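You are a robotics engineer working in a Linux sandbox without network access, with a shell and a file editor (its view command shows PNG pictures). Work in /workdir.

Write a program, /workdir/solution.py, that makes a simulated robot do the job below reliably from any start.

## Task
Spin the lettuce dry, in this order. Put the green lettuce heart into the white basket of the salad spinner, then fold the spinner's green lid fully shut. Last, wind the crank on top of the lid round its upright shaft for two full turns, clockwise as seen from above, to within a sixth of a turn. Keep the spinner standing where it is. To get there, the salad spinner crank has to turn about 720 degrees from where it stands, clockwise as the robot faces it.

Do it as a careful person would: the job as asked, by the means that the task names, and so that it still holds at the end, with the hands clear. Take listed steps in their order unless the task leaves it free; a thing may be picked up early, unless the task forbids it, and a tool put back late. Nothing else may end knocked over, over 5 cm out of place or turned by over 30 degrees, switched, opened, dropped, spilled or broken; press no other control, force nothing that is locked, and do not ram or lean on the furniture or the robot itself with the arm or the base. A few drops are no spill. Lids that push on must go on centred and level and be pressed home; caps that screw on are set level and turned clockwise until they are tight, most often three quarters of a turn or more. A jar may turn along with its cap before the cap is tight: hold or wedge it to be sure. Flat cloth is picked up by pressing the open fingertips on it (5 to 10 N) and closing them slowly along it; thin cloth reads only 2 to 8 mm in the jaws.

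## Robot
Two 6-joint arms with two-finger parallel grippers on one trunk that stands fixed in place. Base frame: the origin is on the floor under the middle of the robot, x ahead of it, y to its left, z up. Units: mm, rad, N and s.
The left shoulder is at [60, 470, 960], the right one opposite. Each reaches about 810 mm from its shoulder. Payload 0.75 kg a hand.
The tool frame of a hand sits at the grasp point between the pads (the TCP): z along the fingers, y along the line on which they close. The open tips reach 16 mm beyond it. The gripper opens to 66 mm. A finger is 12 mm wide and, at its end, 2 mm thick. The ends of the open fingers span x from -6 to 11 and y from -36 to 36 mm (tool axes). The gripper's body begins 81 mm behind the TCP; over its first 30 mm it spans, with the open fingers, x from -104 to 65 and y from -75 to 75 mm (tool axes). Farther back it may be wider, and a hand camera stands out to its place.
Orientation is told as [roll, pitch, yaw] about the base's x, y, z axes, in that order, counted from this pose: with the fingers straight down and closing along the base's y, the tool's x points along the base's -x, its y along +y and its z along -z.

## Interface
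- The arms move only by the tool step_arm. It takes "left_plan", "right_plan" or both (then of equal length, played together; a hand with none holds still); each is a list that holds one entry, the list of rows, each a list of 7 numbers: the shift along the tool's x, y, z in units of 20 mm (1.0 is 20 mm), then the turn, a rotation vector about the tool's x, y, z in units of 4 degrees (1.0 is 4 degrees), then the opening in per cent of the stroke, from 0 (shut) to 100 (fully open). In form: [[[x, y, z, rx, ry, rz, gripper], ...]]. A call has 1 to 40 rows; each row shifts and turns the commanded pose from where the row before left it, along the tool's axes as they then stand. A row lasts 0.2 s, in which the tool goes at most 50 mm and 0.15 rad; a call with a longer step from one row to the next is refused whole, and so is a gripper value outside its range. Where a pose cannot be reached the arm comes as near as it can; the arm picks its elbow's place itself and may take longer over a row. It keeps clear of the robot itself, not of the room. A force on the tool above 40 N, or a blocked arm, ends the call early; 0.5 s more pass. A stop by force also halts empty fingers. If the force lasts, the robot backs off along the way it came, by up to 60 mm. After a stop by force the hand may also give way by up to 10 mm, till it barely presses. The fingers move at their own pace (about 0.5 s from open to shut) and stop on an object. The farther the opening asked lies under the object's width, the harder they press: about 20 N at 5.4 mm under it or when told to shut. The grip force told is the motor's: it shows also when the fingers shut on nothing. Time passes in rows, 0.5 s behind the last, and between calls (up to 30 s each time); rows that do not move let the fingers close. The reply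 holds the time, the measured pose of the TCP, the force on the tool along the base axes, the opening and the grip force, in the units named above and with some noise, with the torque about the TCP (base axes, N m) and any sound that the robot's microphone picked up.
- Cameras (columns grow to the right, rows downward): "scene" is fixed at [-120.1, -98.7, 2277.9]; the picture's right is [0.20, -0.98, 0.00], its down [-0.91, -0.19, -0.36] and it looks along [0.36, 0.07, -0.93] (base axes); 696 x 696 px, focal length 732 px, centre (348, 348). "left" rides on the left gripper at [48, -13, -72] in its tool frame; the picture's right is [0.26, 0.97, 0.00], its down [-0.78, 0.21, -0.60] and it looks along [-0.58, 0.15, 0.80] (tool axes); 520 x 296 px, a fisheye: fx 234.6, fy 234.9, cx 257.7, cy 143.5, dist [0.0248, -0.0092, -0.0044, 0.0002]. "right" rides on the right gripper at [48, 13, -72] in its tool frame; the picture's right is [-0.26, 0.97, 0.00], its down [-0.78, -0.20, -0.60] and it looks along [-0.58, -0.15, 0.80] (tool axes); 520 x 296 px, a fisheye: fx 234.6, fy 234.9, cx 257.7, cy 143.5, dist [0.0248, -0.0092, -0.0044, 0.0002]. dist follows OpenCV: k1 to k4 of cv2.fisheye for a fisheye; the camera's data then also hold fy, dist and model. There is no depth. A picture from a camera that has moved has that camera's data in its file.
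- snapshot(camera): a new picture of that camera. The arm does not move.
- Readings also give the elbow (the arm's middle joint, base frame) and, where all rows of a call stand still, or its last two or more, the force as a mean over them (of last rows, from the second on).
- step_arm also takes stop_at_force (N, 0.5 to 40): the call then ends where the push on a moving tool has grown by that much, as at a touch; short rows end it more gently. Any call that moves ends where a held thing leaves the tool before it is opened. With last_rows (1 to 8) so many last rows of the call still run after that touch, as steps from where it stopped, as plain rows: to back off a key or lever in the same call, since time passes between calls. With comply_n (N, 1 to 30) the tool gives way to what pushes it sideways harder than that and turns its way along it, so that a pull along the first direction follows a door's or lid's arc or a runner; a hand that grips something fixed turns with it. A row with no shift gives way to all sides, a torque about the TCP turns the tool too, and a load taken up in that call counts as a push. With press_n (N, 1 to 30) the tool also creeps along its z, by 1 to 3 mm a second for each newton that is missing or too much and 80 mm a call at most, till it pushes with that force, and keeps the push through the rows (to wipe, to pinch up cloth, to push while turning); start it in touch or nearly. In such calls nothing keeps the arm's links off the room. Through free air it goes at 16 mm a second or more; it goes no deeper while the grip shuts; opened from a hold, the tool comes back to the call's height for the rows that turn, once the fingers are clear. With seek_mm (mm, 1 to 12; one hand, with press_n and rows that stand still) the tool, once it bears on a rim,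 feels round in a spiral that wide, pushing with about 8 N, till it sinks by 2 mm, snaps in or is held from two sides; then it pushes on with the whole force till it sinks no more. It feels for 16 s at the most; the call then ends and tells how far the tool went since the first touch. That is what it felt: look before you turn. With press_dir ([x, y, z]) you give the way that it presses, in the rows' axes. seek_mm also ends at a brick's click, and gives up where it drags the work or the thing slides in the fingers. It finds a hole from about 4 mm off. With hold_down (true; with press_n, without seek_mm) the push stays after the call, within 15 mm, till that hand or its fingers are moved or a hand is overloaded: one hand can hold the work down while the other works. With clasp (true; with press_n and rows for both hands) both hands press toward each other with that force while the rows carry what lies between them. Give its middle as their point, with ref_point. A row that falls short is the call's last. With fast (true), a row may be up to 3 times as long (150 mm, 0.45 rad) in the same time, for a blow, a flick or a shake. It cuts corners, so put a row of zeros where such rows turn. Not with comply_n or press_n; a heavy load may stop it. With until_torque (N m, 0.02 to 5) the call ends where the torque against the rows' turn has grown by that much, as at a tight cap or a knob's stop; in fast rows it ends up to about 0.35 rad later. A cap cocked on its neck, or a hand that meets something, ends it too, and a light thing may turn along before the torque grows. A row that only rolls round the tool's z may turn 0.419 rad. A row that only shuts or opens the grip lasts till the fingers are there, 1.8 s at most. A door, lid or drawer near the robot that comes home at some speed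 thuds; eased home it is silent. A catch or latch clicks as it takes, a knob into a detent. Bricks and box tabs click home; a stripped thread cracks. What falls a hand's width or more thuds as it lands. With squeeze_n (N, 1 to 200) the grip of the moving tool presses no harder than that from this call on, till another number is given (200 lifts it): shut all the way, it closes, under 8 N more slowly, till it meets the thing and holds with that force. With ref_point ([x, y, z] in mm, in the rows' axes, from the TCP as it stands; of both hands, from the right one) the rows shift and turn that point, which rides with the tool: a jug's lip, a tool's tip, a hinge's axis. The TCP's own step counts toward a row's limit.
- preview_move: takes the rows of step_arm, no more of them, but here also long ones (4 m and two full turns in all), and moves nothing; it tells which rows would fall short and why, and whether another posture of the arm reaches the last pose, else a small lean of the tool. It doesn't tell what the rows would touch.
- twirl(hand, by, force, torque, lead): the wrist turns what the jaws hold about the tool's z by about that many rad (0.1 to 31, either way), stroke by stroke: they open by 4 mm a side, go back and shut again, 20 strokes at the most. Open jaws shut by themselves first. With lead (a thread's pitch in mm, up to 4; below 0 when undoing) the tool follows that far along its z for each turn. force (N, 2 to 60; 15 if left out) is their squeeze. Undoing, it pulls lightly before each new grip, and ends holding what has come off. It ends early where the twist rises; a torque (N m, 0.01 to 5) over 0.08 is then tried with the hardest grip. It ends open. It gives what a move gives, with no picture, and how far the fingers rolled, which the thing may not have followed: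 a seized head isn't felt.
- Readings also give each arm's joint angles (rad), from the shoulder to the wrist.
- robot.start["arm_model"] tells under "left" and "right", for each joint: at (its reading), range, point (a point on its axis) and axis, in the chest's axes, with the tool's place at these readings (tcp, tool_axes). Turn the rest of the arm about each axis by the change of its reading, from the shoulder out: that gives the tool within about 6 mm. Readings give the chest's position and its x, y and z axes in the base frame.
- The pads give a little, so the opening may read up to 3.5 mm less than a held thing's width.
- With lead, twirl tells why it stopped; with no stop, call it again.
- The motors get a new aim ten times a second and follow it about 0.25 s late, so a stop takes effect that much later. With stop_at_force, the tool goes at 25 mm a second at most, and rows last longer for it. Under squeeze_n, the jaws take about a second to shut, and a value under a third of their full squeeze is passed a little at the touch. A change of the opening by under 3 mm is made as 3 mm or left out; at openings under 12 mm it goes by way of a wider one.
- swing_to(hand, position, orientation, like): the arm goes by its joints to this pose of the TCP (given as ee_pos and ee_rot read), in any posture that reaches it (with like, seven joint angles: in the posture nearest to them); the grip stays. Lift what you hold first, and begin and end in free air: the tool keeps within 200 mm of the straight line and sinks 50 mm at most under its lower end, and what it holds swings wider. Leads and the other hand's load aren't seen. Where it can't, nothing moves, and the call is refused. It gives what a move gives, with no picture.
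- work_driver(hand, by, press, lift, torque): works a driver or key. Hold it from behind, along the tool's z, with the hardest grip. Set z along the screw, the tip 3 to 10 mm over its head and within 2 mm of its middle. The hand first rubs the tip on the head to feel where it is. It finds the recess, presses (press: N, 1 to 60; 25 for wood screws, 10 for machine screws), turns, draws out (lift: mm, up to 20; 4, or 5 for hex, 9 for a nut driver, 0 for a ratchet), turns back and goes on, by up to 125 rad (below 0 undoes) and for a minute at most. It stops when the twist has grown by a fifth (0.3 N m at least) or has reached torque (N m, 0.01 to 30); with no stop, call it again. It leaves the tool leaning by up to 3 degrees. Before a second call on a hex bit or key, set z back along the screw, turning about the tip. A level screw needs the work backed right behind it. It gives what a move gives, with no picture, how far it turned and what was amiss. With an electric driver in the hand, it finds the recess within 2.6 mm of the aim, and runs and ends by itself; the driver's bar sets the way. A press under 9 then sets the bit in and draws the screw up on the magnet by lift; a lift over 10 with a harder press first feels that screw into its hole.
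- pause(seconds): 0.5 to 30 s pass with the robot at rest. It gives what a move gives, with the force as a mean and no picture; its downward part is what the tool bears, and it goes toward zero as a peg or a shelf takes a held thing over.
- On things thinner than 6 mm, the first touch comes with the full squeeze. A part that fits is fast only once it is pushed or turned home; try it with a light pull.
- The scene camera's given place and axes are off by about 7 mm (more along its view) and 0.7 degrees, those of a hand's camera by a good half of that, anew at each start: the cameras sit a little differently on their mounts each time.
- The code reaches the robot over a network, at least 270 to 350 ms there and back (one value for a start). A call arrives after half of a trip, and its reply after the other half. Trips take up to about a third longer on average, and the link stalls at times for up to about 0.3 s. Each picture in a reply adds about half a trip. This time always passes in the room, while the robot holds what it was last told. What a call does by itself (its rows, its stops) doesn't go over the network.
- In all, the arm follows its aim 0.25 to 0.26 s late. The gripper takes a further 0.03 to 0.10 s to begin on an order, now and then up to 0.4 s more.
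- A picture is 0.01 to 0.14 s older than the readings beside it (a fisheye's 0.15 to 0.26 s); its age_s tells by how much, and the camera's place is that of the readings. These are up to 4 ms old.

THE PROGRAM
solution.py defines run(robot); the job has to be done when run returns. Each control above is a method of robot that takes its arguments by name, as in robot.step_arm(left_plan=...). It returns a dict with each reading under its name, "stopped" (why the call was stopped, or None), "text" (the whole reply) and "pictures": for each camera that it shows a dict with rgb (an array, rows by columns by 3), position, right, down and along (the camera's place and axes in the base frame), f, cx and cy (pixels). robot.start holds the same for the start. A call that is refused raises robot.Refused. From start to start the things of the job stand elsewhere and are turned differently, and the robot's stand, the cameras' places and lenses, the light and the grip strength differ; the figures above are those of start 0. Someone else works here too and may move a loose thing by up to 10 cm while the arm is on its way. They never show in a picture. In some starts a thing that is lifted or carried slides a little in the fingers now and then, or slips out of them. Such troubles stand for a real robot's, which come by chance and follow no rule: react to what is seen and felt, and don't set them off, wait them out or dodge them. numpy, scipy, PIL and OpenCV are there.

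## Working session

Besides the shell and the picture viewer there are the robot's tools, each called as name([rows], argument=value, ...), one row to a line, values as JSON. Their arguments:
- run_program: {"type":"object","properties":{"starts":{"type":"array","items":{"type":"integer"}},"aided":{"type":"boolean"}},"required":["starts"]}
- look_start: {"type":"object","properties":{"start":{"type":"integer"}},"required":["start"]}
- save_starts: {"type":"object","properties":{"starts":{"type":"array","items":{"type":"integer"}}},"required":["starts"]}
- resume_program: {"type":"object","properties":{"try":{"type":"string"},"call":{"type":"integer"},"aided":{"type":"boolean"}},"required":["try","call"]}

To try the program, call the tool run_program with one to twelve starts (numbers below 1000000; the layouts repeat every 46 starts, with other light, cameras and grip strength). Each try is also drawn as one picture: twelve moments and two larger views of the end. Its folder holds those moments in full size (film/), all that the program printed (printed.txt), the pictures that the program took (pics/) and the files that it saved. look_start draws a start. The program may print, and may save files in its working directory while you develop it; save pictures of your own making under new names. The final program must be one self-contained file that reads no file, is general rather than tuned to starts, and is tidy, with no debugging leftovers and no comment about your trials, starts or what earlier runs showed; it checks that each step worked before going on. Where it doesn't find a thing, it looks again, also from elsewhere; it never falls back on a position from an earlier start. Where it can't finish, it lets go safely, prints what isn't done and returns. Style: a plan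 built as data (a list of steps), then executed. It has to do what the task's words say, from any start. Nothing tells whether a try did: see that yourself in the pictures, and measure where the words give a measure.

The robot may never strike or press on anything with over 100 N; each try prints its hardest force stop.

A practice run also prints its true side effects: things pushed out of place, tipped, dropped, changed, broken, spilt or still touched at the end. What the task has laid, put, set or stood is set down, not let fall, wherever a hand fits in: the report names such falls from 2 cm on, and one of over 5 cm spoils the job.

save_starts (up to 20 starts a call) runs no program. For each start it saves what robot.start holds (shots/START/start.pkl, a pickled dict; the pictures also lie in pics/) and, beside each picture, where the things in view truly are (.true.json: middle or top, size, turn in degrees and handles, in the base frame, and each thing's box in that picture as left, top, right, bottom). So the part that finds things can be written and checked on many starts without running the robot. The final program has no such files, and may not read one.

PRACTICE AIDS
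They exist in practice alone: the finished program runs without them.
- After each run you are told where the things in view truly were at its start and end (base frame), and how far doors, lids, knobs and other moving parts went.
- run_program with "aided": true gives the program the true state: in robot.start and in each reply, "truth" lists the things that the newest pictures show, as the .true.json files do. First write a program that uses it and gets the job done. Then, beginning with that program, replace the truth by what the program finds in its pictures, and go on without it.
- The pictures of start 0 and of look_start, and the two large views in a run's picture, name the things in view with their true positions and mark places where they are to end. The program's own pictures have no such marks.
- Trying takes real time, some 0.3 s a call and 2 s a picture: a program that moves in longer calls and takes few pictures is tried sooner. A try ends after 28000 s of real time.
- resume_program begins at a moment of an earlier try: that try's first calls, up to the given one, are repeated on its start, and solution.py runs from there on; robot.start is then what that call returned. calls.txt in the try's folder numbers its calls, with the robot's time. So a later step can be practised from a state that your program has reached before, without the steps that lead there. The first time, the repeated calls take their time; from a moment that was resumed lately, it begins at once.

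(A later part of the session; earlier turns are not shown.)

```bash
cd /workdir && cat src/e_job.py
```

```text
from d_choose import *  # BUILD-DROP


# ---------------------------------------------------------------- the steps

TURNS, TURNS_WITHIN, MOST_LOOKS = -4 * np.pi, np.radians(22), 24
TRAIL, POSTURES, PLAIN = 10.0, 3, 0.85
FOLD = np.radians(np.r_[94, 92, 89:7:-3, 6, 4.5])
LETTUCE_SQUEEZE, LID_SQUEEZE = 5.0, 10.0
KNOB_PENALTY, ROOM_WANTED = 16.0, 15.0


def lettuce_balls(middle, way):
    """The lettuce as three balls along a direction."""
    return np.c_[middle + np.outer([-1, 0, 1], way) * (LETTUCE_HALF - LETTUCE_R), [LETTUCE_R] * 3]


def held_balls(pose, lettuce):
    """The lettuce in the tool frame of a hand that has shut on it at this pose."""
    way = circle(1, 0, lettuce.heading) @ pose.axes * [1, 0, 1]
    return lettuce_balls((lettuce.middle - pose.tcp) @ pose.axes * [1, 0, 1], unit(way))


TAKEN_BALLS = lettuce_balls(TAKE_SHORT * UP, UP)


class Job:
    """What is known of the room and of the work so far, and the steps that act on it."""

    def __init__(self, robot):
        self.robot = robot
        self.arms = [Arm(robot, "left"), Arm(robot, "right")]
        self.spinner = self.found_at = self.lettuce = self.picker = self.placer = None
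        self.lettuce_is_in = False
        self.doubt = np.diag(np.r_[FOUND, ARM_DOUBT, ARM_DOUBT] ** 2)
        self.way_out = {}
        self.crank_start, self.wound = None, 0.0

    # -- helpers

    def other(self, arm):
        return self.arms[self.arms[0] is arm]

    def holder(self):
        return next((arm for arm in self.arms if len(arm.load)), None)

    def travel(self, arm, pose):
        arm.travel(pose, self.spinner, self.other(arm).bulk())

    def park(self, arm):
        if length(arm.target.tcp - arm.home.tcp) > 30:
            self.travel(arm, arm.home)

    def withdraw(self, arm):
        """Open the fingers, unless they carry the lettuce, and leave by the way that was noted."""
        if arm.side in self.way_out:
            opening, shift = self.way_out.pop(arm.side)
            if not len(arm.load):
                arm.grip(opening)
            arm.reach(arm.target.shifted(shift))

    def check_load(self, arm):
        if arm.gap < 12:
            raise Trouble("the lettuce is not in the fingers")

    def clicked(self):
        return any("click" in arm.heard for arm in self.arms)

    def scene(self):
        return View(self.robot.snapshot(camera="scene")["pictures"]["scene"])

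    def table_views(self):
        """Views of the table: the scene camera's, then each free hand's from a few places."""
        yield self.scene()
        for x, y in ((400, 0), (400, 250), (620, 0), (620, 250), (400, 450)):
            for arm in self.arms[::-1]:
                if not len(arm.load):
                    middle = xyz(x, y * np.sign(arm.shoulder[1]), TABLE_Z)
                    unknown = [] if self.spinner else [np.r_[450, 0, 700, 470]]
                    points = middle + circle(150, 0, np.arange(12) * np.pi / 6)
                    view = choose_view(arm, self.spinner, points, 480, np.r_[self.other(arm).bulk(), np.reshape(unknown, (-1, 4))])
                    if np.isfinite(view.score):
                        arm.opening = STROKE
                        self.travel(arm, view.pose)
                        yield arm.look()
                        self.park(arm)

    def spinner_in(self, view):
        """The spinner as a view shows it, lid open or shut, or None."""
        fits = []
        for lid in (LID_OPEN, 0.0):
            guess = search_spinner(view, lid)
            if lid == 0 and self.spinner is not None:
                guess = replace(guess, yaw=self.spinner.yaw, crank=self.spinner.crank)
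            if isinstance(view, HandView):
                fit = fit_by_hand(view, guess, np.diag(np.r_[SEARCHED, ARM_DOUBT] ** 2))
            else:
                fit = fit_spinner(view, guess, np.diag(SEARCHED ** 2), 10)
            if fit.lid_share > 0.4 and (lid == 0 or fit.bowl_share > 0.45) and fit.count > 45:
                fits.append(fit)
        best = max(fits, key=lambda fit: fit.count, default=None)
        return best and replace(best.spinner, at=best.spinner.at * [1, 1, 0])

    def find_spinner(self):
        self.clear_hands()
        for view in self.table_views():
            spinner = self.spinner_in(view)
            if spinner:
                self.spinner, self.found_at = spinner, spinner.at
                self.doubt[:4] = self.doubt[:, :4] = 0
                self.unsettle(FOUND if spinner.lid else FOLDED)
                return
        raise Trouble("no spinner in sight")

    def unsettle(self, doubt):
        self.doubt[:4, :4] += np.diag(doubt ** 2)

    def observe(self, arm, least):
        """Take a picture by hand and learn from it where the spinner is and how the arms err (a Kalman filter).

        Gives the view, or None where fewer than the least points of the spinner's outline fit.
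        """
        own = np.r_[:4, 4 + len(ARM_DOUBT) * self.arms.index(arm) + np.arange(len(ARM_DOUBT))]
        block = np.ix_(own, own)
        self.doubt[own[4:], own[4:]] += ARM_DRIFT ** 2
        fit = fit_by_hand(arm.look(), self.spinner, self.doubt[block])
        print("  seen", arm.side, fit.change[:3].round(1), np.degrees(fit.change[3]).round(1), np.round(fit[2:5], 2), round(fit.surprise), "dq", np.degrees(fit.view.error[:6]).round(1), fit.view.error[6:9].round(1))  # DEV
        if fit.count < least or max(fit.lid_share, fit.bowl_share) < 0.45 or fit.surprise > 70:
            return None
        change = self.doubt[:, own] @ np.linalg.solve(self.doubt[block], fit.change)
        known = np.linalg.inv(self.doubt)
        known[block] += fit.information
        self.spinner, self.doubt = fit.spinner, np.linalg.inv(known)
        for each, part in zip(self.arms, np.split(change[4:], 2)):
            each.error = each.error + part
        return fit.view

    def measure_spinner(self, arm, near=None):
        """Look at the whole spinner with an empty hand's camera; the first time from several unlike postures."""
        arm.opening = STROKE
        for _ in range(max(1, POSTURES - len(arm.postures))):
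            spinner, angles = self.spinner, np.arange(16) * np.pi / 8
            points = spinner.lid_points(np.r_[circle(LID_R + 15, 0, angles), [[0, BAR_Y - 15, 0]] * 4])
            if spinner.lid:
                points = np.r_[points, spinner.body_points(circle(BOWL_R + 15, BOWL_TOP, angles))]
            else:
                points = np.r_[points, spinner.lid_points(circle(CRANK_R + 20, KNOB_TOP, angles))]
            choice = choose_view(arm, spinner, points, 380 if spinner.lid else 260, self.other(arm).bulk(), near,
                                 spinner.lid == 0, arm.postures if len(arm.postures) < POSTURES else ())
            self.travel(arm, best_of([choice], "a look at the spinner").pose)
            view = self.observe(arm, 60 if spinner.lid else 40)
            if view is None:
                raise Trouble("the spinner is not where it was seen")
            arm.postures.append(view.joints)
        return view

    def check_spinner(self, arm):
        """A last look from close by: takes up small errors, and notices a spinner that has been moved."""
        if self.observe(arm, 20) is None:
            fit = fit_spinner(self.scene(), self.spinner, np.diag(SEARCHED ** 2), 20)
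            if fit.count < 45 or length(fit.change[:2]) > 30:
                raise Trouble("the spinner is not where it was seen")

    def watch_spinner(self):
        """Before a hand goes near it unseeing: notice a spinner that has been moved since it was found."""
        spinner = self.spinner_in(self.scene())
        if spinner and length(spinner.at - self.found_at) > 15:
            self.spinner = spinner
            raise Trouble("the spinner has been moved")

    def see_crank(self, view, least=0.5):
        """Find the knob and bring the count of the crank's turn up to date. Tells whether the knob showed."""
        angle, score = crank_angle(view, self.spinner)
        print("  crank", np.degrees(angle).round(), round(score, 2))  # DEV
        if score < least:
            return False
        self.spinner = replace(self.spinner, crank=angle)
        if self.crank_start is None:
            self.crank_start = angle
        self.wound += wrapped(angle - self.crank_start - self.wound)
        print("  wound", np.degrees(self.wound).round(), round(score, 2))  # DEV
        return True

    def measure_crank(self, arm):
        if not self.see_crank(self.measure_spinner(arm)):
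            raise Trouble("the crank's knob is not in sight")

    def in_basket(self, view):
        level = FLOOR_Z + LETTUCE_R
        return spot_lettuce(view, self.spinner, level, xyz(*self.spinner.at[:2], level), FLOOR_R + 10) is not None

    def pinch(self, arm, part, pose):
        """Go in from the stand-off and shut the fingers on the lid's handle or on the knob.

        Where a fingertip lands on the lid itself, the hand tries again farther out. Gives that shift.
        """
        pinch = PINCHES[part]
        outward = self.spinner.lid_frame()[1] @ pinch.outward
        arm.reach(pose.back(28))
        self.way_out[arm.side] = pinch.come, -PINCH_STANDOFF * pose.axes[:, 2]
        for shift in np.outer([0, 4, 8], outward):
            arm.reach(pose.shifted(shift), 8)
            gap = arm.grip(0, LID_SQUEEZE)
            print("  pinch", gap, (arm.pose.tcp - pose.tcp).round(1))  # DEV
            if pinch.least < gap < pinch.most:
                if VARIANT == 0: return shift  # DEV
                miss = arm.pose.tcp - arm.target.tcp
                arm.trim = arm.trim - miss / 2
                return shift + miss
            arm.grip(pinch.come)
            if gap <= pinch.least:
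                break
        raise Trouble(f"the fingers missed the {part}")

    def lower(self, arm, pose, way_up):
        """Take the lettuce down to a pose, let go of it there and rise again."""
        self.way_out[arm.side] = RELEASE_GAP, way_up
        arm.reach(pose.shifted(0.3 * way_up))
        arm.reach(pose, 8)
        arm.load = NO_BALLS
        self.withdraw(arm)

    # -- steps

    def find_lettuce(self):
        if self.lettuce_is_in or self.holder():
            return
        if self.spinner.lid == 0:
            raise Trouble("the lid is shut before the lettuce is in")
        for view in self.table_views():
            self.lettuce_is_in = self.in_basket(view)
            self.lettuce = spot_lettuce(view, self.spinner)
            if self.lettuce_is_in or self.lettuce:
                return
        raise Trouble("no lettuce in sight")

    def share_out(self):
        """Choose the hand that picks and the hand that sets down, and let them measure the spinner."""
        if self.lettuce_is_in:
            return
        self.picker = self.holder()
        if self.picker:
            load = self.picker.load
        else:
            pick = best_of([choose_pick(arm, self.spinner, self.lettuce, ()) for arm in self.arms], "the lettuce")
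            self.picker, load = pick.arm, held_balls(pick.pose, self.lettuce)
        self.placer, helper = self.picker, self.other(self.picker)
        room = choose_set_down(self.picker, self.spinner, load, ()).detail[1]
        if room < ROOM_WANTED and choose_set_down(helper, self.spinner, TAKEN_BALLS, ()).detail[1] > room + 5:
            self.placer = helper
        print("  room", round(room), self.picker.side, self.placer.side)  # DEV
        if self.placer is helper or self.holder():
            self.measure_spinner(helper)
            self.park(helper)
        if not self.holder():
            self.measure_spinner(self.picker)

    def pick_lettuce(self):
        if self.lettuce_is_in or self.holder():
            return
        arm = self.picker
        for height in [PICK_STANDOFF] * 4:
            grip = best_of([choose_pick(arm, self.spinner, self.lettuce, ())], "the lettuce").pose
            self.travel(arm, grip.back(height).shifted(20 * grip.axes[:, 0]))
            if self.follow_lettuce(arm, 160) < 20:
                break
        grip = best_of([choose_pick(arm, self.spinner, self.lettuce, ())], "the lettuce").pose
        self.way_out[arm.side] = STROKE, 60 * UP
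        arm.reach(grip.back(45))
        before = self.lettuce.middle
        if self.follow_lettuce(arm, 60) > 20:
            raise Trouble("the lettuce has moved")
        grip = grip.shifted(self.lettuce.middle - before)
        self.way_out[arm.side] = STROKE, 50 * UP - 50 * grip.axes[:, 2]
        arm.reach(grip, 10)
        arm.grip(0, LETTUCE_SQUEEZE)
        self.check_load(arm)
        arm.load = held_balls(arm.pose, self.lettuce)
        self.withdraw(arm)
        self.check_load(arm)

    def follow_lettuce(self, arm, within):
        """Find the lettuce again under the hand. Gives how far it lies from where it was expected."""
        seen = spot_lettuce(arm.look(), self.spinner, near=self.lettuce.middle, within=within)
        if seen is None:
            raise Trouble("the lettuce is not where it was seen")
        swing = abs(wrapped(2 * (seen.heading - self.lettuce.heading))) / 2
        moved = max(length(seen.middle - self.lettuce.middle), LETTUCE_HALF * swing)
        print("  lettuce", seen.middle.round(), np.degrees(seen.heading).round(), seen.size.round(), round(moved))  # DEV
        self.lettuce = seen
        return moved

    def hand_over(self):
        if self.lettuce_is_in or self.holder() is self.placer:
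            return
        self.watch_spinner()
        giver, taker = self.picker, self.placer
        choice = best_of([choose_handover(giver, taker, self.spinner)], "handing over")
        self.travel(giver, choice.detail)
        self.check_load(giver)
        middle = giver.pose.carry(giver.load)[1, :3]
        taker.opening = STROKE

        def take(back):
            return Pose(middle, choice.pose.axes).back(TAKE_SHORT + back)

        taker.travel(take(TAKE_STANDOFF), self.spinner, giver.bulk() - [0, 0, 0, 25])
        for back in (TAKE_STANDOFF, 55):
            self.way_out[taker.side] = STROKE, -80 * choice.pose.axes[:, 2]
            taker.reach(take(back))
            middle = held_middle(taker.look(), middle)
        taker.reach(take(0), 10)
        taker.grip(0, LETTUCE_SQUEEZE)
        if taker.gap < 12:
            raise Trouble("the second hand missed the lettuce")
        taker.load, giver.load = TAKEN_BALLS, NO_BALLS
        self.way_out[giver.side] = STROKE, -70 * choice.detail.axes[:, 2] + 15 * choice.pose.axes[:, 2]
        self.withdraw(giver)
        self.withdraw(taker)
        self.check_load(taker)
        giver.travel(giver.home, self.spinner, taker.bulk() - [0, 0, 0, 25])

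    def set_lettuce_down(self):
        if self.lettuce_is_in:
            return
        self.watch_spinner()
        arm, planned = self.placer, self.spinner
        choice = best_of([choose_set_down(arm, planned, arm.load, self.other(arm).bulk())], "the basket")
        above, room = choice.detail
        if room < 0:
            raise Trouble("no room for the hand in the basket")
        self.travel(arm, above)
        arm.reach(above)
        self.check_load(arm)
        self.check_spinner(arm)
        self.lower(arm, choice.pose.shifted(self.spinner.at - planned.at), above.tcp - choice.pose.tcp)
        arm.opening = STROKE
        floor = self.spinner.body_points(circle(FLOOR_R, FLOOR_Z, np.arange(12) * np.pi / 6))
        view = choose_view(arm, self.spinner, floor, 330, self.other(arm).bulk(), from_above=True)
        self.travel(arm, best_of([view], "a look into the basket").pose)
        self.lettuce_is_in = self.in_basket(arm.look())
        if not self.lettuce_is_in:
            raise Trouble("the lettuce does not show in the basket")

    def fold_lid(self):
        """Ease the lid down by its handle or by the knob, and press it until its catch clicks."""
        opened = self.spinner.lid
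        if opened == 0 and self.clicked():
            return
        choices = [choose_lid_hold(arm, self.spinner, part, ()) for arm in self.arms for part in PINCHES]
        choice = best_of([c._replace(score=c.score - KNOB_PENALTY * (c.detail[0] == "crank")) for c in choices], "the lid")
        arm, (part, hold) = choice.arm, choice.detail
        print("  lid", arm.side, part, round(choice.score))  # DEV
        self.park(self.other(arm))
        self.measure_spinner(arm, choice.pose)
        part, hold = best_of([choose_lid_hold(arm, self.spinner, part, ())], "the lid").detail
        arm.opening = PINCHES[part].come
        self.travel(arm, hold(self.spinner, opened).back(PINCH_STANDOFF))
        self.check_spinner(arm)
        if part == "crank" and not self.see_crank(arm.look()):
            raise Trouble("the crank's knob is not in sight")
        spinner = replace(self.spinner, at=self.spinner.at + self.pinch(arm, part, hold(self.spinner, opened)))
        arm.heard = ""
        for lids in np.array_split(FOLD, 5) if opened else ():
            pose = hold(spinner, lids[-1])
            self.way_out[arm.side] = PINCHES[part].go, -55 * pose.axes[:, 2]
            arm.play([hold(spinner, lid) for lid in lids])
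            print("  fold", np.degrees(lids[-1]).round(), (arm.pose.tcp - pose.tcp).round(1), arm.gap)  # DEV
            if VARIANT == 0: arm.trim = np.clip(arm.trim + 0.7 * (pose.tcp - arm.pose.tcp), -25, 25); continue  # DEV
            arm.trim = np.clip(0.5 * (arm.trim + pose.tcp - arm.pose.tcp), -25, 25)
        shut = hold(spinner, 0)
        for press in range(0, 25, 4):
            if not self.clicked():
                arm.line(shut.shifted(-press * UP), 3)
                print("  shut", arm.heard, press, (arm.pose.tcp - shut.tcp).round(1), arm.gap)  # DEV
        ajar = arm.pose.tcp[2] > shut.tcp[2] + 10
        self.spinner = replace(self.spinner, lid=0.0)
        self.unsettle(FOLDED)
        self.withdraw(arm)
        if not self.clicked() and (opened or ajar):
            raise Trouble("the lid's catch has not taken")

    def wind_crank(self):
        arm = best_of([choose_winder(arm, self.spinner) for arm in self.arms], "the crank").arm
        self.park(self.other(arm))
        self.measure_crank(arm)
        for _ in range(MOST_LOOKS):
            if abs(TURNS - self.wound) < TURNS_WITHIN:
                return
            stroke = best_of([choose_stroke(arm, self.spinner, TURNS - self.wound, self.other(arm).bulk())], "the crank")
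            above = stroke.pose.back(PINCH_STANDOFF)
            if arm.pose.apart(above) > 55:
                self.travel(arm, above)
                view = self.observe(arm, 20)
                if view is None:
                    self.check_spinner(arm)
                else:
                    self.see_crank(view, PLAIN)
            else:
                self.push_knob_round(arm, *stroke.detail)
                view = self.observe(arm, 20)
                if view is None or not self.see_crank(view, PLAIN):
                    self.measure_crank(arm)
        raise Trouble("the crank does not follow the hand")

    def push_knob_round(self, arm, by, flip):
        """One stroke. The fingers stand loosely round the knob, so that they cannot drag the spinner."""
        turned = np.linspace(0, by, int(abs(by) / 0.11) + 2)
        poses, start = knob_cage(arm, self.spinner, turned, flip), self.spinner.at
        gap = 34 + 34 * np.max(length(poses.axes[:, :2, 2]))
        lead = np.sign(by) * (gap / 2 - KNOB_R + TRAIL)
        arm.reach(poses.pick(0).back(40))
        self.way_out[arm.side] = STROKE, circle(-25, 70, bearing(arm, start))
        arm.reach(poses.pick(0), 10)
        arm.grip(gap)
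        self.wound += by / 2
        print("  stroke", np.degrees(by).round(), flip, round(gap))  # DEV
        for part in np.array_split(turned[1:], len(turned) // 9 + 1):
            poses = knob_cage(arm, self.spinner, part, flip, lead)
            arm.play([poses.pick(index) for index in range(len(part))])
            self.unsettle(WOUND)
            self.observe(arm, 15)
            if length(self.spinner.at - start) > 18:
                break
        self.withdraw(arm)

    def clear_hands(self):
        for arm in self.arms:
            self.park(arm)

    def back_off(self):
        """After trouble: leave what the hands are at, and forget a load that is no longer there."""
        for arm in self.arms:
            try:
                if len(arm.load) and arm.grip(0) < 12:
                    arm.load = NO_BALLS
                self.withdraw(arm)
            except Trouble as trouble:
                print(f"backing off: {trouble}")

    def give_up(self):
        """Lay the lettuce back where it was, if a hand still holds it, and take the hands clear."""
        arm = self.holder()
        try:
            if arm:
                place = xyz(*self.lettuce.middle[:2], TABLE_Z)
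                choice = best_of([choose_set_down(arm, self.spinner, arm.load, self.other(arm).bulk(), place)], "the table")
                self.travel(arm, choice.detail[0])
                self.lower(arm, choice.pose, choice.detail[0].tcp - choice.pose.tcp)
            self.clear_hands()
        except Trouble as trouble:
            print(f"giving up: {trouble}")


# ---------------------------------------------------------------- the plan

Step = namedtuple("Step", "name act again_from")
LOOK = "find the spinner"
PLAN = [
    Step(LOOK, Job.find_spinner, LOOK),
    Step("find the lettuce", Job.find_lettuce, LOOK),
    Step("share out the work between the hands", Job.share_out, LOOK),
    Step("pick up the lettuce", Job.pick_lettuce, LOOK),
    Step("pass the lettuce to the hand that fits into the basket", Job.hand_over, LOOK),
    Step("set the lettuce down in the basket", Job.set_lettuce_down, LOOK),
    Step("fold the lid shut", Job.fold_lid, LOOK),
    Step("wind the crank two turns clockwise", Job.wind_crank, LOOK),
    Step("take the hands clear", Job.clear_hands, "take the hands clear"),
]
TRIES = 6


def run(robot):
    job = Job(robot)
    names = [step.name for step in PLAN]
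    failures = dict.fromkeys(names, 0)
    index = 0
    while index < len(PLAN):
        step = PLAN[index]
        try:
            print("STEP", step.name)  # DEV
            step.act(job)
            index += 1
        except (Trouble, robot.Refused, np.linalg.LinAlgError) as trouble:
            print(f"{step.name}: {trouble}")
            job.back_off()
            failures[step.name] += 1
            if failures[step.name] == TRIES:
                job.give_up()
                print("Not done: " + "; ".join(names[index:]))
                return
            index = names.index(step.again_from)
    print("Done: the lettuce is in the basket, the lid is shut and the crank has made two turns.")
```

```bash
cd /workdir && cat src/a_geometry.py src/c_arm.py
```

```text
"""Put the lettuce into the salad spinner, fold the lid shut and wind the crank two turns.

The scene camera finds the things, the hand cameras refine their places just before each grip, and
every hand pose is chosen by searching for reach and clearance. Units: mm, rad, N; base frame.
"""
import copy
from collections import namedtuple
from dataclasses import dataclass, replace

import cv2
import numpy as np
from scipy import ndimage
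from scipy.spatial.transform import Rotation

# The salad spinner. Its own frame has the origin under the bowl's middle and +y toward the hinge.
TABLE_Z = 750.0
BOWL_R, BOWL_TOP, FOOT_R, FOOT_Z = 114.5, 862.0, 104.0, 767.0
RING_R, RING_Z = 100.0, 853.0
FLOOR_R, FLOOR_Z = 75.5, 760.0
HINGE_Y, HINGE_Z = 125.0, 874.0
LID_OPEN = np.radians(95)
# Parts of the lid, from its middle: x along the hinge, y toward the hinge, z out of the top face.
LID_R, LID_UNDER, LID_TOP = 115.0, -14.0, -3.0
BAR_Y, BAR_Z, BAR_HALF, BAR_R = -139.0, -8.5, 25.0, 5.0
CRANK_R, KNOB_R, KNOB_FOOT, KNOB_WAIST, KNOB_TOP = 50.0, 12.0, 30.0, 52.0, 69.0
LETTUCE_Z, LETTUCE_HALF, LETTUCE_R = 768.0, 38.0, 18.0

# The robot.
UPPER_ARM, FOREARM, HAND, STROKE = 305.9, 300.0, 200.0, 66.0
PLATE_FRONT, PLATE_TOP = 182.0, 835.0
JOINT_LOW = np.array([-2.0, -1.2, 0.30, -2.8, 0.25, -2.9])
JOINT_HIGH = np.array([2.0, 1.40, 2.70, 2.8, 2.10, 2.9])
STRETCHED = 0.9
# How far the joints trail their aim, and how much more a rising shoulder does for each mm of reach.
FRICTION, SAG = np.array([0.005, 0.002, 0.005, 0.004, 0.004, 0.005]), 7e-5
FINGERS_DOWN = np.diag([-1.0, 1.0, -1.0])
UP = np.array([0.0, 0.0, 1.0])
NO_BALLS = np.zeros((0, 4))


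class Trouble(Exception):
    """A step did not work out."""


# ---------------------------------------------------------------- geometry

def turn(axis, angle):
    """Rotation matrices about axis 0, 1 or 2 for an array of angles."""
    angle = np.asarray(angle, float)
    i, j = (axis + 1) % 3, (axis + 2) % 3
    m = np.zeros(angle.shape + (3, 3))
    m[..., axis, axis] = 1
    m[..., i, i] = m[..., j, j] = np.cos(angle)
    m[..., j, i] = np.sin(angle)
    m[..., i, j] = -m[..., j, i]
    return m


def from_rotvec(v):
    return Rotation.from_rotvec(v).as_matrix()


def to_rotvec(m):
    return Rotation.from_matrix(m).as_rotvec()


def rotated(m, v):
    return (m @ np.asarray(v, float)[..., None])[..., 0]


def length(v):
    return np.linalg.norm(v, axis=-1)


def unit(v):
    return v / (length(v)[..., None] + 1e-12)


def wrapped(angle):
    return (angle + np.pi) % (2 * np.pi) - np.pi


def xyz(x, y, z):
    return np.stack(np.broadcast_arrays(x, y, z), -1).astype(float)


def circle(radius, z, angles):
    return xyz(radius * np.cos(angles), radius * np.sin(angles), z)


def grid(*axes):
    """All combinations of the values, as one flat array for each axis."""
    return [a.ravel() for a in np.meshgrid(*axes, indexing="ij")]


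def leaning(toward, tilt, yaw):
    """Tool axes turned by yaw, then with the fingers leant from straight down toward a bearing."""
    return turn(2, toward) @ turn(1, -tilt) @ turn(2, yaw - toward) @ FINGERS_DOWN


def corner_distance(a, b):
    """Signed distance to the quadrant in which a and b are both negative."""
    return np.hypot(np.maximum(a, 0), np.maximum(b, 0)) + np.minimum(np.maximum(a, b), 0)


def rod_distance(points, a, b):
    a, d = np.asarray(a, float), np.subtract(b, a)
    along = np.clip((points - a) @ d / (d @ d), 0, 1)
    return length(points - a - along[..., None] * d)


@dataclass(frozen=True)
class Spinner:
    """Where the spinner stands, how far its lid is open and which way the crank points on the lid."""
    at: np.ndarray
    yaw: float
    lid: float = LID_OPEN
    crank: float = 0.0

    def body_points(self, local):
        return local @ turn(2, self.yaw).T + self.at

    def lid_frame(self):
        axes = turn(2, self.yaw) @ turn(0, -self.lid)
        return self.body_points(xyz(0, HINGE_Y, HINGE_Z)) - HINGE_Y * axes[:, 1], axes

    def lid_points(self, local):
        origin, axes = self.lid_frame()
        return local @ axes.T + origin

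    def bar(self):
        return self.lid_points(xyz(0, BAR_Y, BAR_Z))

    def knob(self, height=KNOB_WAIST):
        return self.lid_points(circle(CRANK_R, height, self.crank))

    def distance(self, points, skip=()):
        """Signed distance from the points to the spinner, without the parts named in skip."""
        own = points - self.at
        r, z = np.hypot(own[..., 0], own[..., 1]), own[..., 2]
        d = corner_distance(np.abs(r - 105) - 10, z - BOWL_TOP)
        origin, axes = self.lid_frame()
        own = (points - origin) @ axes
        r, z = np.hypot(own[..., 0], own[..., 1]), own[..., 2]
        half = (LID_TOP - LID_UNDER) / 2
        d = np.minimum(d, corner_distance(r - LID_R, np.abs(z - LID_UNDER - half) - half))
        if "handle" not in skip:
            loop = rod_distance(own, (-BAR_HALF, BAR_Y + 5, BAR_Z), (BAR_HALF, BAR_Y + 5, BAR_Z))
            d = np.minimum(d, loop - 2 * BAR_R)
        if "crank" not in skip:
            foot, top = (circle(CRANK_R, h, self.crank) for h in (KNOB_FOOT, KNOB_TOP - 8))
            d = np.minimum(d, rod_distance(own, foot, top) - KNOB_R)
            d = np.minimum(d, rod_distance(own, (0, 0, 20), foot - 8 * UP) - 9)
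        return d


# ---------------------------------------------------------------- the arm's kinematics and shape

def arm_frames(shoulder, q):
    """Elbow, wrist, TCP and tool axes for joint angles (base, shoulder, elbow, three of the wrist)."""
    upper = turn(2, q[..., 0]) @ turn(1, q[..., 1])
    fore = upper @ turn(1, q[..., 2])
    axes = fore @ turn(2, q[..., 3]) @ turn(1, q[..., 4]) @ turn(2, q[..., 5])
    elbow = shoulder + UPPER_ARM * upper[..., 2]
    wrist = elbow + FOREARM * fore[..., 2]
    return elbow, wrist, wrist + HAND * axes[..., 2], axes


def arm_joints(shoulder, tcp, axes):
    """Joint angles for tool poses, elbow up. Out of reach gives a nearly straight elbow."""
    w = tcp - HAND * axes[..., 2] - shoulder
    out = np.hypot(w[..., 0], w[..., 1])
    base = np.arctan2(w[..., 1], w[..., 0])
    cosine = (length(w) ** 2 - UPPER_ARM ** 2 - FOREARM ** 2) / (2 * UPPER_ARM * FOREARM)
    elbow = np.arccos(np.clip(cosine, -1, np.cos(0.2)))
    lift = np.arctan2(out, w[..., 2]) - np.arctan2(FOREARM * np.sin(elbow), UPPER_ARM + FOREARM * np.cos(elbow))
    m = np.swapaxes(turn(2, base) @ turn(1, lift + elbow), -1, -2) @ axes
    return np.stack([base, lift, elbow, np.arctan2(m[..., 1, 2], m[..., 0, 2]),
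                     np.arccos(np.clip(m[..., 2, 2], -1, 1)), np.arctan2(m[..., 2, 1], -m[..., 2, 0])], -1)


def joint_slack(q):
    return np.minimum(q - JOINT_LOW, JOINT_HIGH - q).min(-1)


def gripper_balls(camera_y):
    """The gripper's rail, motor, cameras and wrist as balls (x, y, z, radius) in its tool frame."""
    rail = [(x, y, -81, 17) for x in (-25, -2) for y in (-60, -30, 0, 30, 60)]
    return np.array(rail + [(-15, 0, -112, 32), (-55, 0, -120, 18), (-90, 0, -112, 32), (48, camera_y, -76, 18),
                            (26, camera_y, -80, 12), (0, 0, -150, 33), (0, 0, -176, 33)], float)


def finger_balls(gap, tips=True):
    finger = [(-12, 15, -42, 13), (13, 15, -42, 13), (-10, 15, -60, 13), (8, 15, -60, 13)]
    if tips:
        finger += [(2, 1, 12, 4), (2, 4, 1, 7), (-3, 8, -12, 8), (6, 8, -12, 8), (-7, 12, -26, 10), (9, 12, -26, 10)]
    return np.array([(x, side * (gap / 2 + y), z, r) for side in (-1, 1) for x, y, z, r in finger], float)


def arm_balls(shoulder, q, hand):
    """Middles and radii of balls that cover the arm and the given hand."""
    elbow, wrist, tcp, axes = arm_frames(shoulder, q)
    along = np.linspace(0, 1, 9)[:, None]
    middles = [tcp[..., None, :] + hand[:, :3] @ np.swapaxes(axes, -1, -2),
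               wrist[..., None, :] + along * (elbow - wrist)[..., None, :],
               elbow[..., None, :] + along[1:5] * (shoulder - elbow)[..., None, :]]
    radii = np.r_[hand[:, 3], 40, 44, 42, 36, 32, 32, 32, 38, 46, 42, 38, 38, 38]
    return np.concatenate(middles, -2), radii


def clearance(shoulder, q, hand, spinner, skip=(), balls=()):
    """Least distance from the arm to the table, the base plate, the spinner and the given balls."""
    middles, radii = arm_balls(shoulder, q, hand)
    d = corner_distance(middles[..., 0] - PLATE_FRONT, middles[..., 2] - PLATE_TOP) - 8
    if "table" not in skip:
        d = np.minimum(d, middles[..., 2] - TABLE_Z)
    if spinner is not None:
        d = np.minimum(d, spinner.distance(middles, skip))
    for ball in balls:
        d = np.minimum(d, length(middles - ball[:3]) - ball[3])
    return (d - radii).min(-1)


def too_low(tcp):
    """By how much a hand is below the height that keeps it over unknown things and the chairs beside the table."""
    astray = np.maximum(tcp[..., 0] - 600, 0) + np.maximum(np.abs(tcp[..., 1]) - 340, 0)
    return np.maximum(np.minimum(870 + 2 * astray, 1100) - tcp[..., 2], 0)
from b_vision import *  # BUILD-DROP


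# ---------------------------------------------------------------- moving

class Pose(namedtuple("Pose", "tcp axes")):
    """Place and axes of a tool, or arrays of them."""

    def back(self, by):
        return Pose(self.tcp - by * self.axes[..., 2], self.axes)

    def shifted(self, by):
        return Pose(self.tcp + by, self.axes)

    def pick(self, index):
        return Pose(self.tcp[index], self.axes[index])

    def apart(self, other):
        """How far it is to another pose, a turn counting as the way of a point 100 mm off."""
        return length(other.tcp - self.tcp) + 100 * length(to_rotvec(self.axes.T @ other.axes))

    def toward(self, goal, step, swing=0.08):
        """Poses on the straight way to a goal, at most step mm and swing rad apart."""
        spin = to_rotvec(self.axes.T @ goal.axes)
        count = int(max(length(goal.tcp - self.tcp) / step, length(spin) / swing)) + 1
        return [Pose(self.tcp + (goal.tcp - self.tcp) * s, self.axes @ from_rotvec(spin * s))
                for s in np.arange(1, count + 1) / count]

    def carry(self, balls):
        """Balls that are given in the tool frame, in the base frame."""
        return np.c_[self.tcp + balls[:, :3] @ self.axes.T, balls[:, 3]]


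class Arm:
    """One arm: its readings, what is known of their errors, the pose it was last told, and what it holds."""

    def __init__(self, robot, side):
        self.robot, self.side = robot, side
        start = robot.start
        self.shoulder = start["chest position"] + np.array(start["arm_model"][side]["point"][1]) @ start["chest axes"]
        self.error = np.zeros(len(ARM_DOUBT))
        self.postures, self.heard = [], ""
        self.note(start)
        self.home = self.read
        self.start_anew(True)
        self.opening = STROKE
        self.load = NO_BALLS
        self.eye = View(start["pictures"][side])
        self.eye.position = (self.eye.position - self.read.tcp) @ self.read.axes
        self.eye.axes = self.read.axes.T @ self.eye.axes
        self.eye.blockers = self.eye.own(finger_balls(STROKE))

    def note(self, reply):
        axes = Rotation.from_euler("xyz", reply[self.side + "_ee_rot"]).as_matrix() @ FINGERS_DOWN
        self.read = Pose(np.array(reply[self.side + "_ee_pos"], float), axes)
        self.gap = reply[self.side + "_finger_gap"]
        self.readings = reply[self.side + "_joint angles"]
        self.heard += str(reply.get("heard") or "")

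    @property
    def pose(self):
        """Where the hand truly is."""
        return self.posed(self.joints(self.read) + self.error[:6])

    def start_anew(self, aim_is_known):
        """Count rows from the pose that is read. The aim is what the motors are told, the target what is meant."""
        self.aim, self.target, self.aim_is_known = self.read, self.pose, aim_is_known
        self.trim, self.boost, self.wish = np.zeros(3), np.zeros(6), self.joints(self.read)

    def posed(self, q):
        return Pose(*arm_frames(self.shoulder, q)[2:])

    def joints(self, pose):
        return arm_joints(self.shoulder, *pose)

    def shape(self, gap=None, tips=True, load=NO_BALLS):
        """The hand as balls in its tool frame."""
        fingers = finger_balls(self.opening if gap is None else gap, tips)
        return np.r_[gripper_balls(self.eye.position[1]), fingers, load]

    def bulk(self):
        """A few large balls round the arm as it stands, for the other arm to keep clear of."""
        middles, radii = arm_balls(self.shoulder, self.joints(self.pose), np.array([(0, 0, -10, 50), (-15, 0, -95, 108)]))
        return np.c_[middles, radii][[0, 1, 2, 4, 6, 8, 10]]

    def room(self, pose, shape, spinner, skip=(), balls=()):
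        """Clearance at each of the poses; minus infinity where the joints don't allow the pose."""
        q = self.joints(pose)
        allowed = joint_slack(q) > 0
        room = np.full(allowed.shape, -np.inf)
        room[allowed] = clearance(self.shoulder, q[allowed], shape, spinner, skip, balls)
        return room

    def strain(self, pose):
        """A cost that grows from 0 to 1 as a pose nears the joints' limits."""
        return np.clip(1 - joint_slack(self.joints(pose)) / 0.3, 0, 1) ** 2

    def look(self):
        picture = self.robot.snapshot(camera=self.side)["pictures"][self.side]
        blockers = np.r_[finger_balls(self.gap), self.load + [0, 0, 0, 12]]
        return HandView(picture, self.shoulder, self.eye, blockers).corrected(self.error)

    def aim_for(self, pose):
        """What to tell the motors for a pose: less the errors of their readings, and ahead by their friction."""
        wish = self.joints(pose.shifted(self.trim)) - self.error[:6]
        weight = [0, SAG * length((arm_frames(self.shoulder, wish)[1] - self.shoulder)[:2]), 0, 0, 0, 0]
        self.boost = np.clip(self.boost + np.clip(4 * (wish - self.wish), -0.016, 0.016), -FRICTION - weight, FRICTION)
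        self.target, self.wish = pose, wish
        return self.posed(wish + self.boost)

    def rows_to(self, pose):
        """The rows that take the aim on to a pose: one, unless the step is too long for a row."""
        rows = []
        for aim in self.aim.toward(self.aim_for(pose), 48, 0.145):
            rows.append(np.r_[(aim.tcp - self.aim.tcp) @ self.aim.axes / 20,
                              to_rotvec(self.aim.axes.T @ aim.axes) / np.radians(4),
                              100 * self.opening / STROKE].tolist())
            self.aim = aim
        return rows

    def send(self, poses, options):
        """Run through the poses in as few calls as may be. Gives a fault, if any, and the poses from that call on."""
        rows = [(row, pose) for pose in poses for row in self.rows_to(pose)]
        for first in range(0, len(rows), 40):
            try:
                reply = self.robot.step_arm(**{self.side + "_plan": [[row for row, _ in rows[first:first + 40]]]}, **options)
                self.note(reply)
                fault = reply["stopped"] or ("out of reach" if "out of reach" in reply["text"] else None)
            except self.robot.Refused as refusal:
                fault = f"move refused ({refusal})"
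            if fault:
                return fault, [pose for _, pose in rows[first:]]
        return None, []

    def play(self, poses, **options):
        """Run through the poses, a row each. Raises Trouble where the arm stops or falls short.

        The friction of a stretched arm alone can read as 40 N: from such a stop it goes on, more slowly.
        """
        for _ in range(10):
            fault, poses = self.send(poses, options)
            if not fault:
                return
            self.start_anew(False)
            if "force" not in fault or self.joints(self.pose)[2] > STRETCHED:
                break
            nearest = np.argmin([self.pose.apart(pose) for pose in poses[:40]])
            marks = [self.pose] + poses[nearest:]
            poses = [pose for start, goal in zip(marks, marks[1:]) for pose in start.toward(goal, 12)]
        raise Trouble(f"{self.side} arm: {fault}")

    def line(self, goal, step=15.0):
        self.play(self.target.toward(goal, step))

    def reach(self, goal, step=15.0):
        """Go straight to a pose and let the soft joints settle, then make up for their sag."""
        self.play(self.target.toward(goal, step) + [goal] * 3)
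        miss = goal.tcp - self.pose.tcp
        if length(miss) > 2.5:
            self.trim = np.clip(self.trim + 0.8 * miss, -25, 25)
            self.play([goal] * 3)

    def grip(self, opening, squeeze=None):
        """Set the opening where the hand stands. Gives the gap that the fingers then have."""
        self.opening = float(np.clip(opening, 0, STROKE))
        self.play([self.target] * 2, **({} if squeeze is None else {"squeeze_n": squeeze}))
        return self.gap

    def regain_aim(self):
        """After a stop, tell the arm its pose outright, so that rows count from a known pose again."""
        angles = Rotation.from_matrix(self.read.axes @ FINGERS_DOWN).as_euler("xyz")
        try:
            reply = self.robot.swing_to(hand=self.side, position=self.read.tcp.tolist(),
                                        orientation=angles.tolist(), like=list(self.readings))
        except self.robot.Refused:
            return
        self.start_anew(True)
        self.note(reply)

    def route(self, goal, spinner, balls):
        """A short joint path to the goal that keeps wide of everything: a curve bent by random search."""
        first, last = self.joints(self.target), self.joints(goal)
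        shape = self.shape(max(self.gap, self.opening), load=self.load)
        rng = np.random.default_rng(0)

        def curves(bends, count):
            s = np.linspace(0, 1, count)[:, None]
            return first + s * (last - first) + 3 * s * (1 - s) * ((1 - s) * bends[:, :1] + s * bends[:, 1:])

        def judge(bends):
            q = curves(bends, 25)
            room = clearance(self.shoulder, q, shape, spinner, (), balls)
            tcp = arm_frames(self.shoulder, q)[2]
            low = too_low(tcp)
            off_table = np.maximum(300 - tcp[..., 0], 0) * len(self.load)
            beyond = np.maximum(min(0, joint_slack(first)) - joint_slack(q), 0)
            stretch = 1000 * np.maximum(STRETCHED - q[..., 2], 0) ** 2
            cost = (np.mean(np.maximum(60 - room, 0) ** 2 + 3 * np.maximum(25 - room, 0) ** 2 + low + off_table / 2 + stretch, 1)
                    + 3000 * beyond.max(1) + length(np.diff(tcp, axis=1)).sum(1) / 4 + 15 * length(np.diff(q, axis=1)).sum(1))
            return cost, room

        best = np.zeros((2, 6))
        for spread in (0.8, 0.5, 0.3, 0.2, 0.1, 0.6, 0.3, 0.15):
            bends = best + spread * rng.normal(size=(80, 2, 6)) * rng.random((80, 1, 1)) * [0.7, 1, 1, 1, 1, 1]
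            bends[0] = best
            cost, room = judge(bends)
            best, room = bends[np.argmin(cost)], room[np.argmin(cost)]
            if spread == 0.1 and room.min() > 25:
                break
        if room.min() < min(12, room[0] - 4, room[-1] - 4):
            raise Trouble(f"{self.side} arm: no free way")
        return curves(best[None], 400)[0]

    def travel(self, goal, spinner, balls=()):
        """Go to a pose through free air, with a gentle start and end."""
        if not self.aim_is_known:
            self.regain_aim()
        q = self.route(goal, spinner, balls)
        path = self.posed(q)
        spin = length(to_rotvec(np.swapaxes(path.axes[:-1], 1, 2) @ path.axes[1:]))
        pace = np.max([length(np.diff(path.tcp, axis=0)) / 32, spin / 0.1, np.abs(np.diff(q, axis=0)).max(1) / 0.16], 0)
        done = np.r_[0, np.cumsum(pace)]
        speeds = np.ones(int(done[-1]) + 3)
        speeds[[0, -1]] = 0.4
        marks = np.searchsorted(done, np.cumsum(speeds) / speeds.sum() * done[-1]).clip(0, len(q) - 1)
        leave = [self.target] if self.trim.any() else []
        self.trim = np.zeros(3)
        self.play(leave + [path.pick(mark) for mark in marks[:-1]] + [goal])
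```

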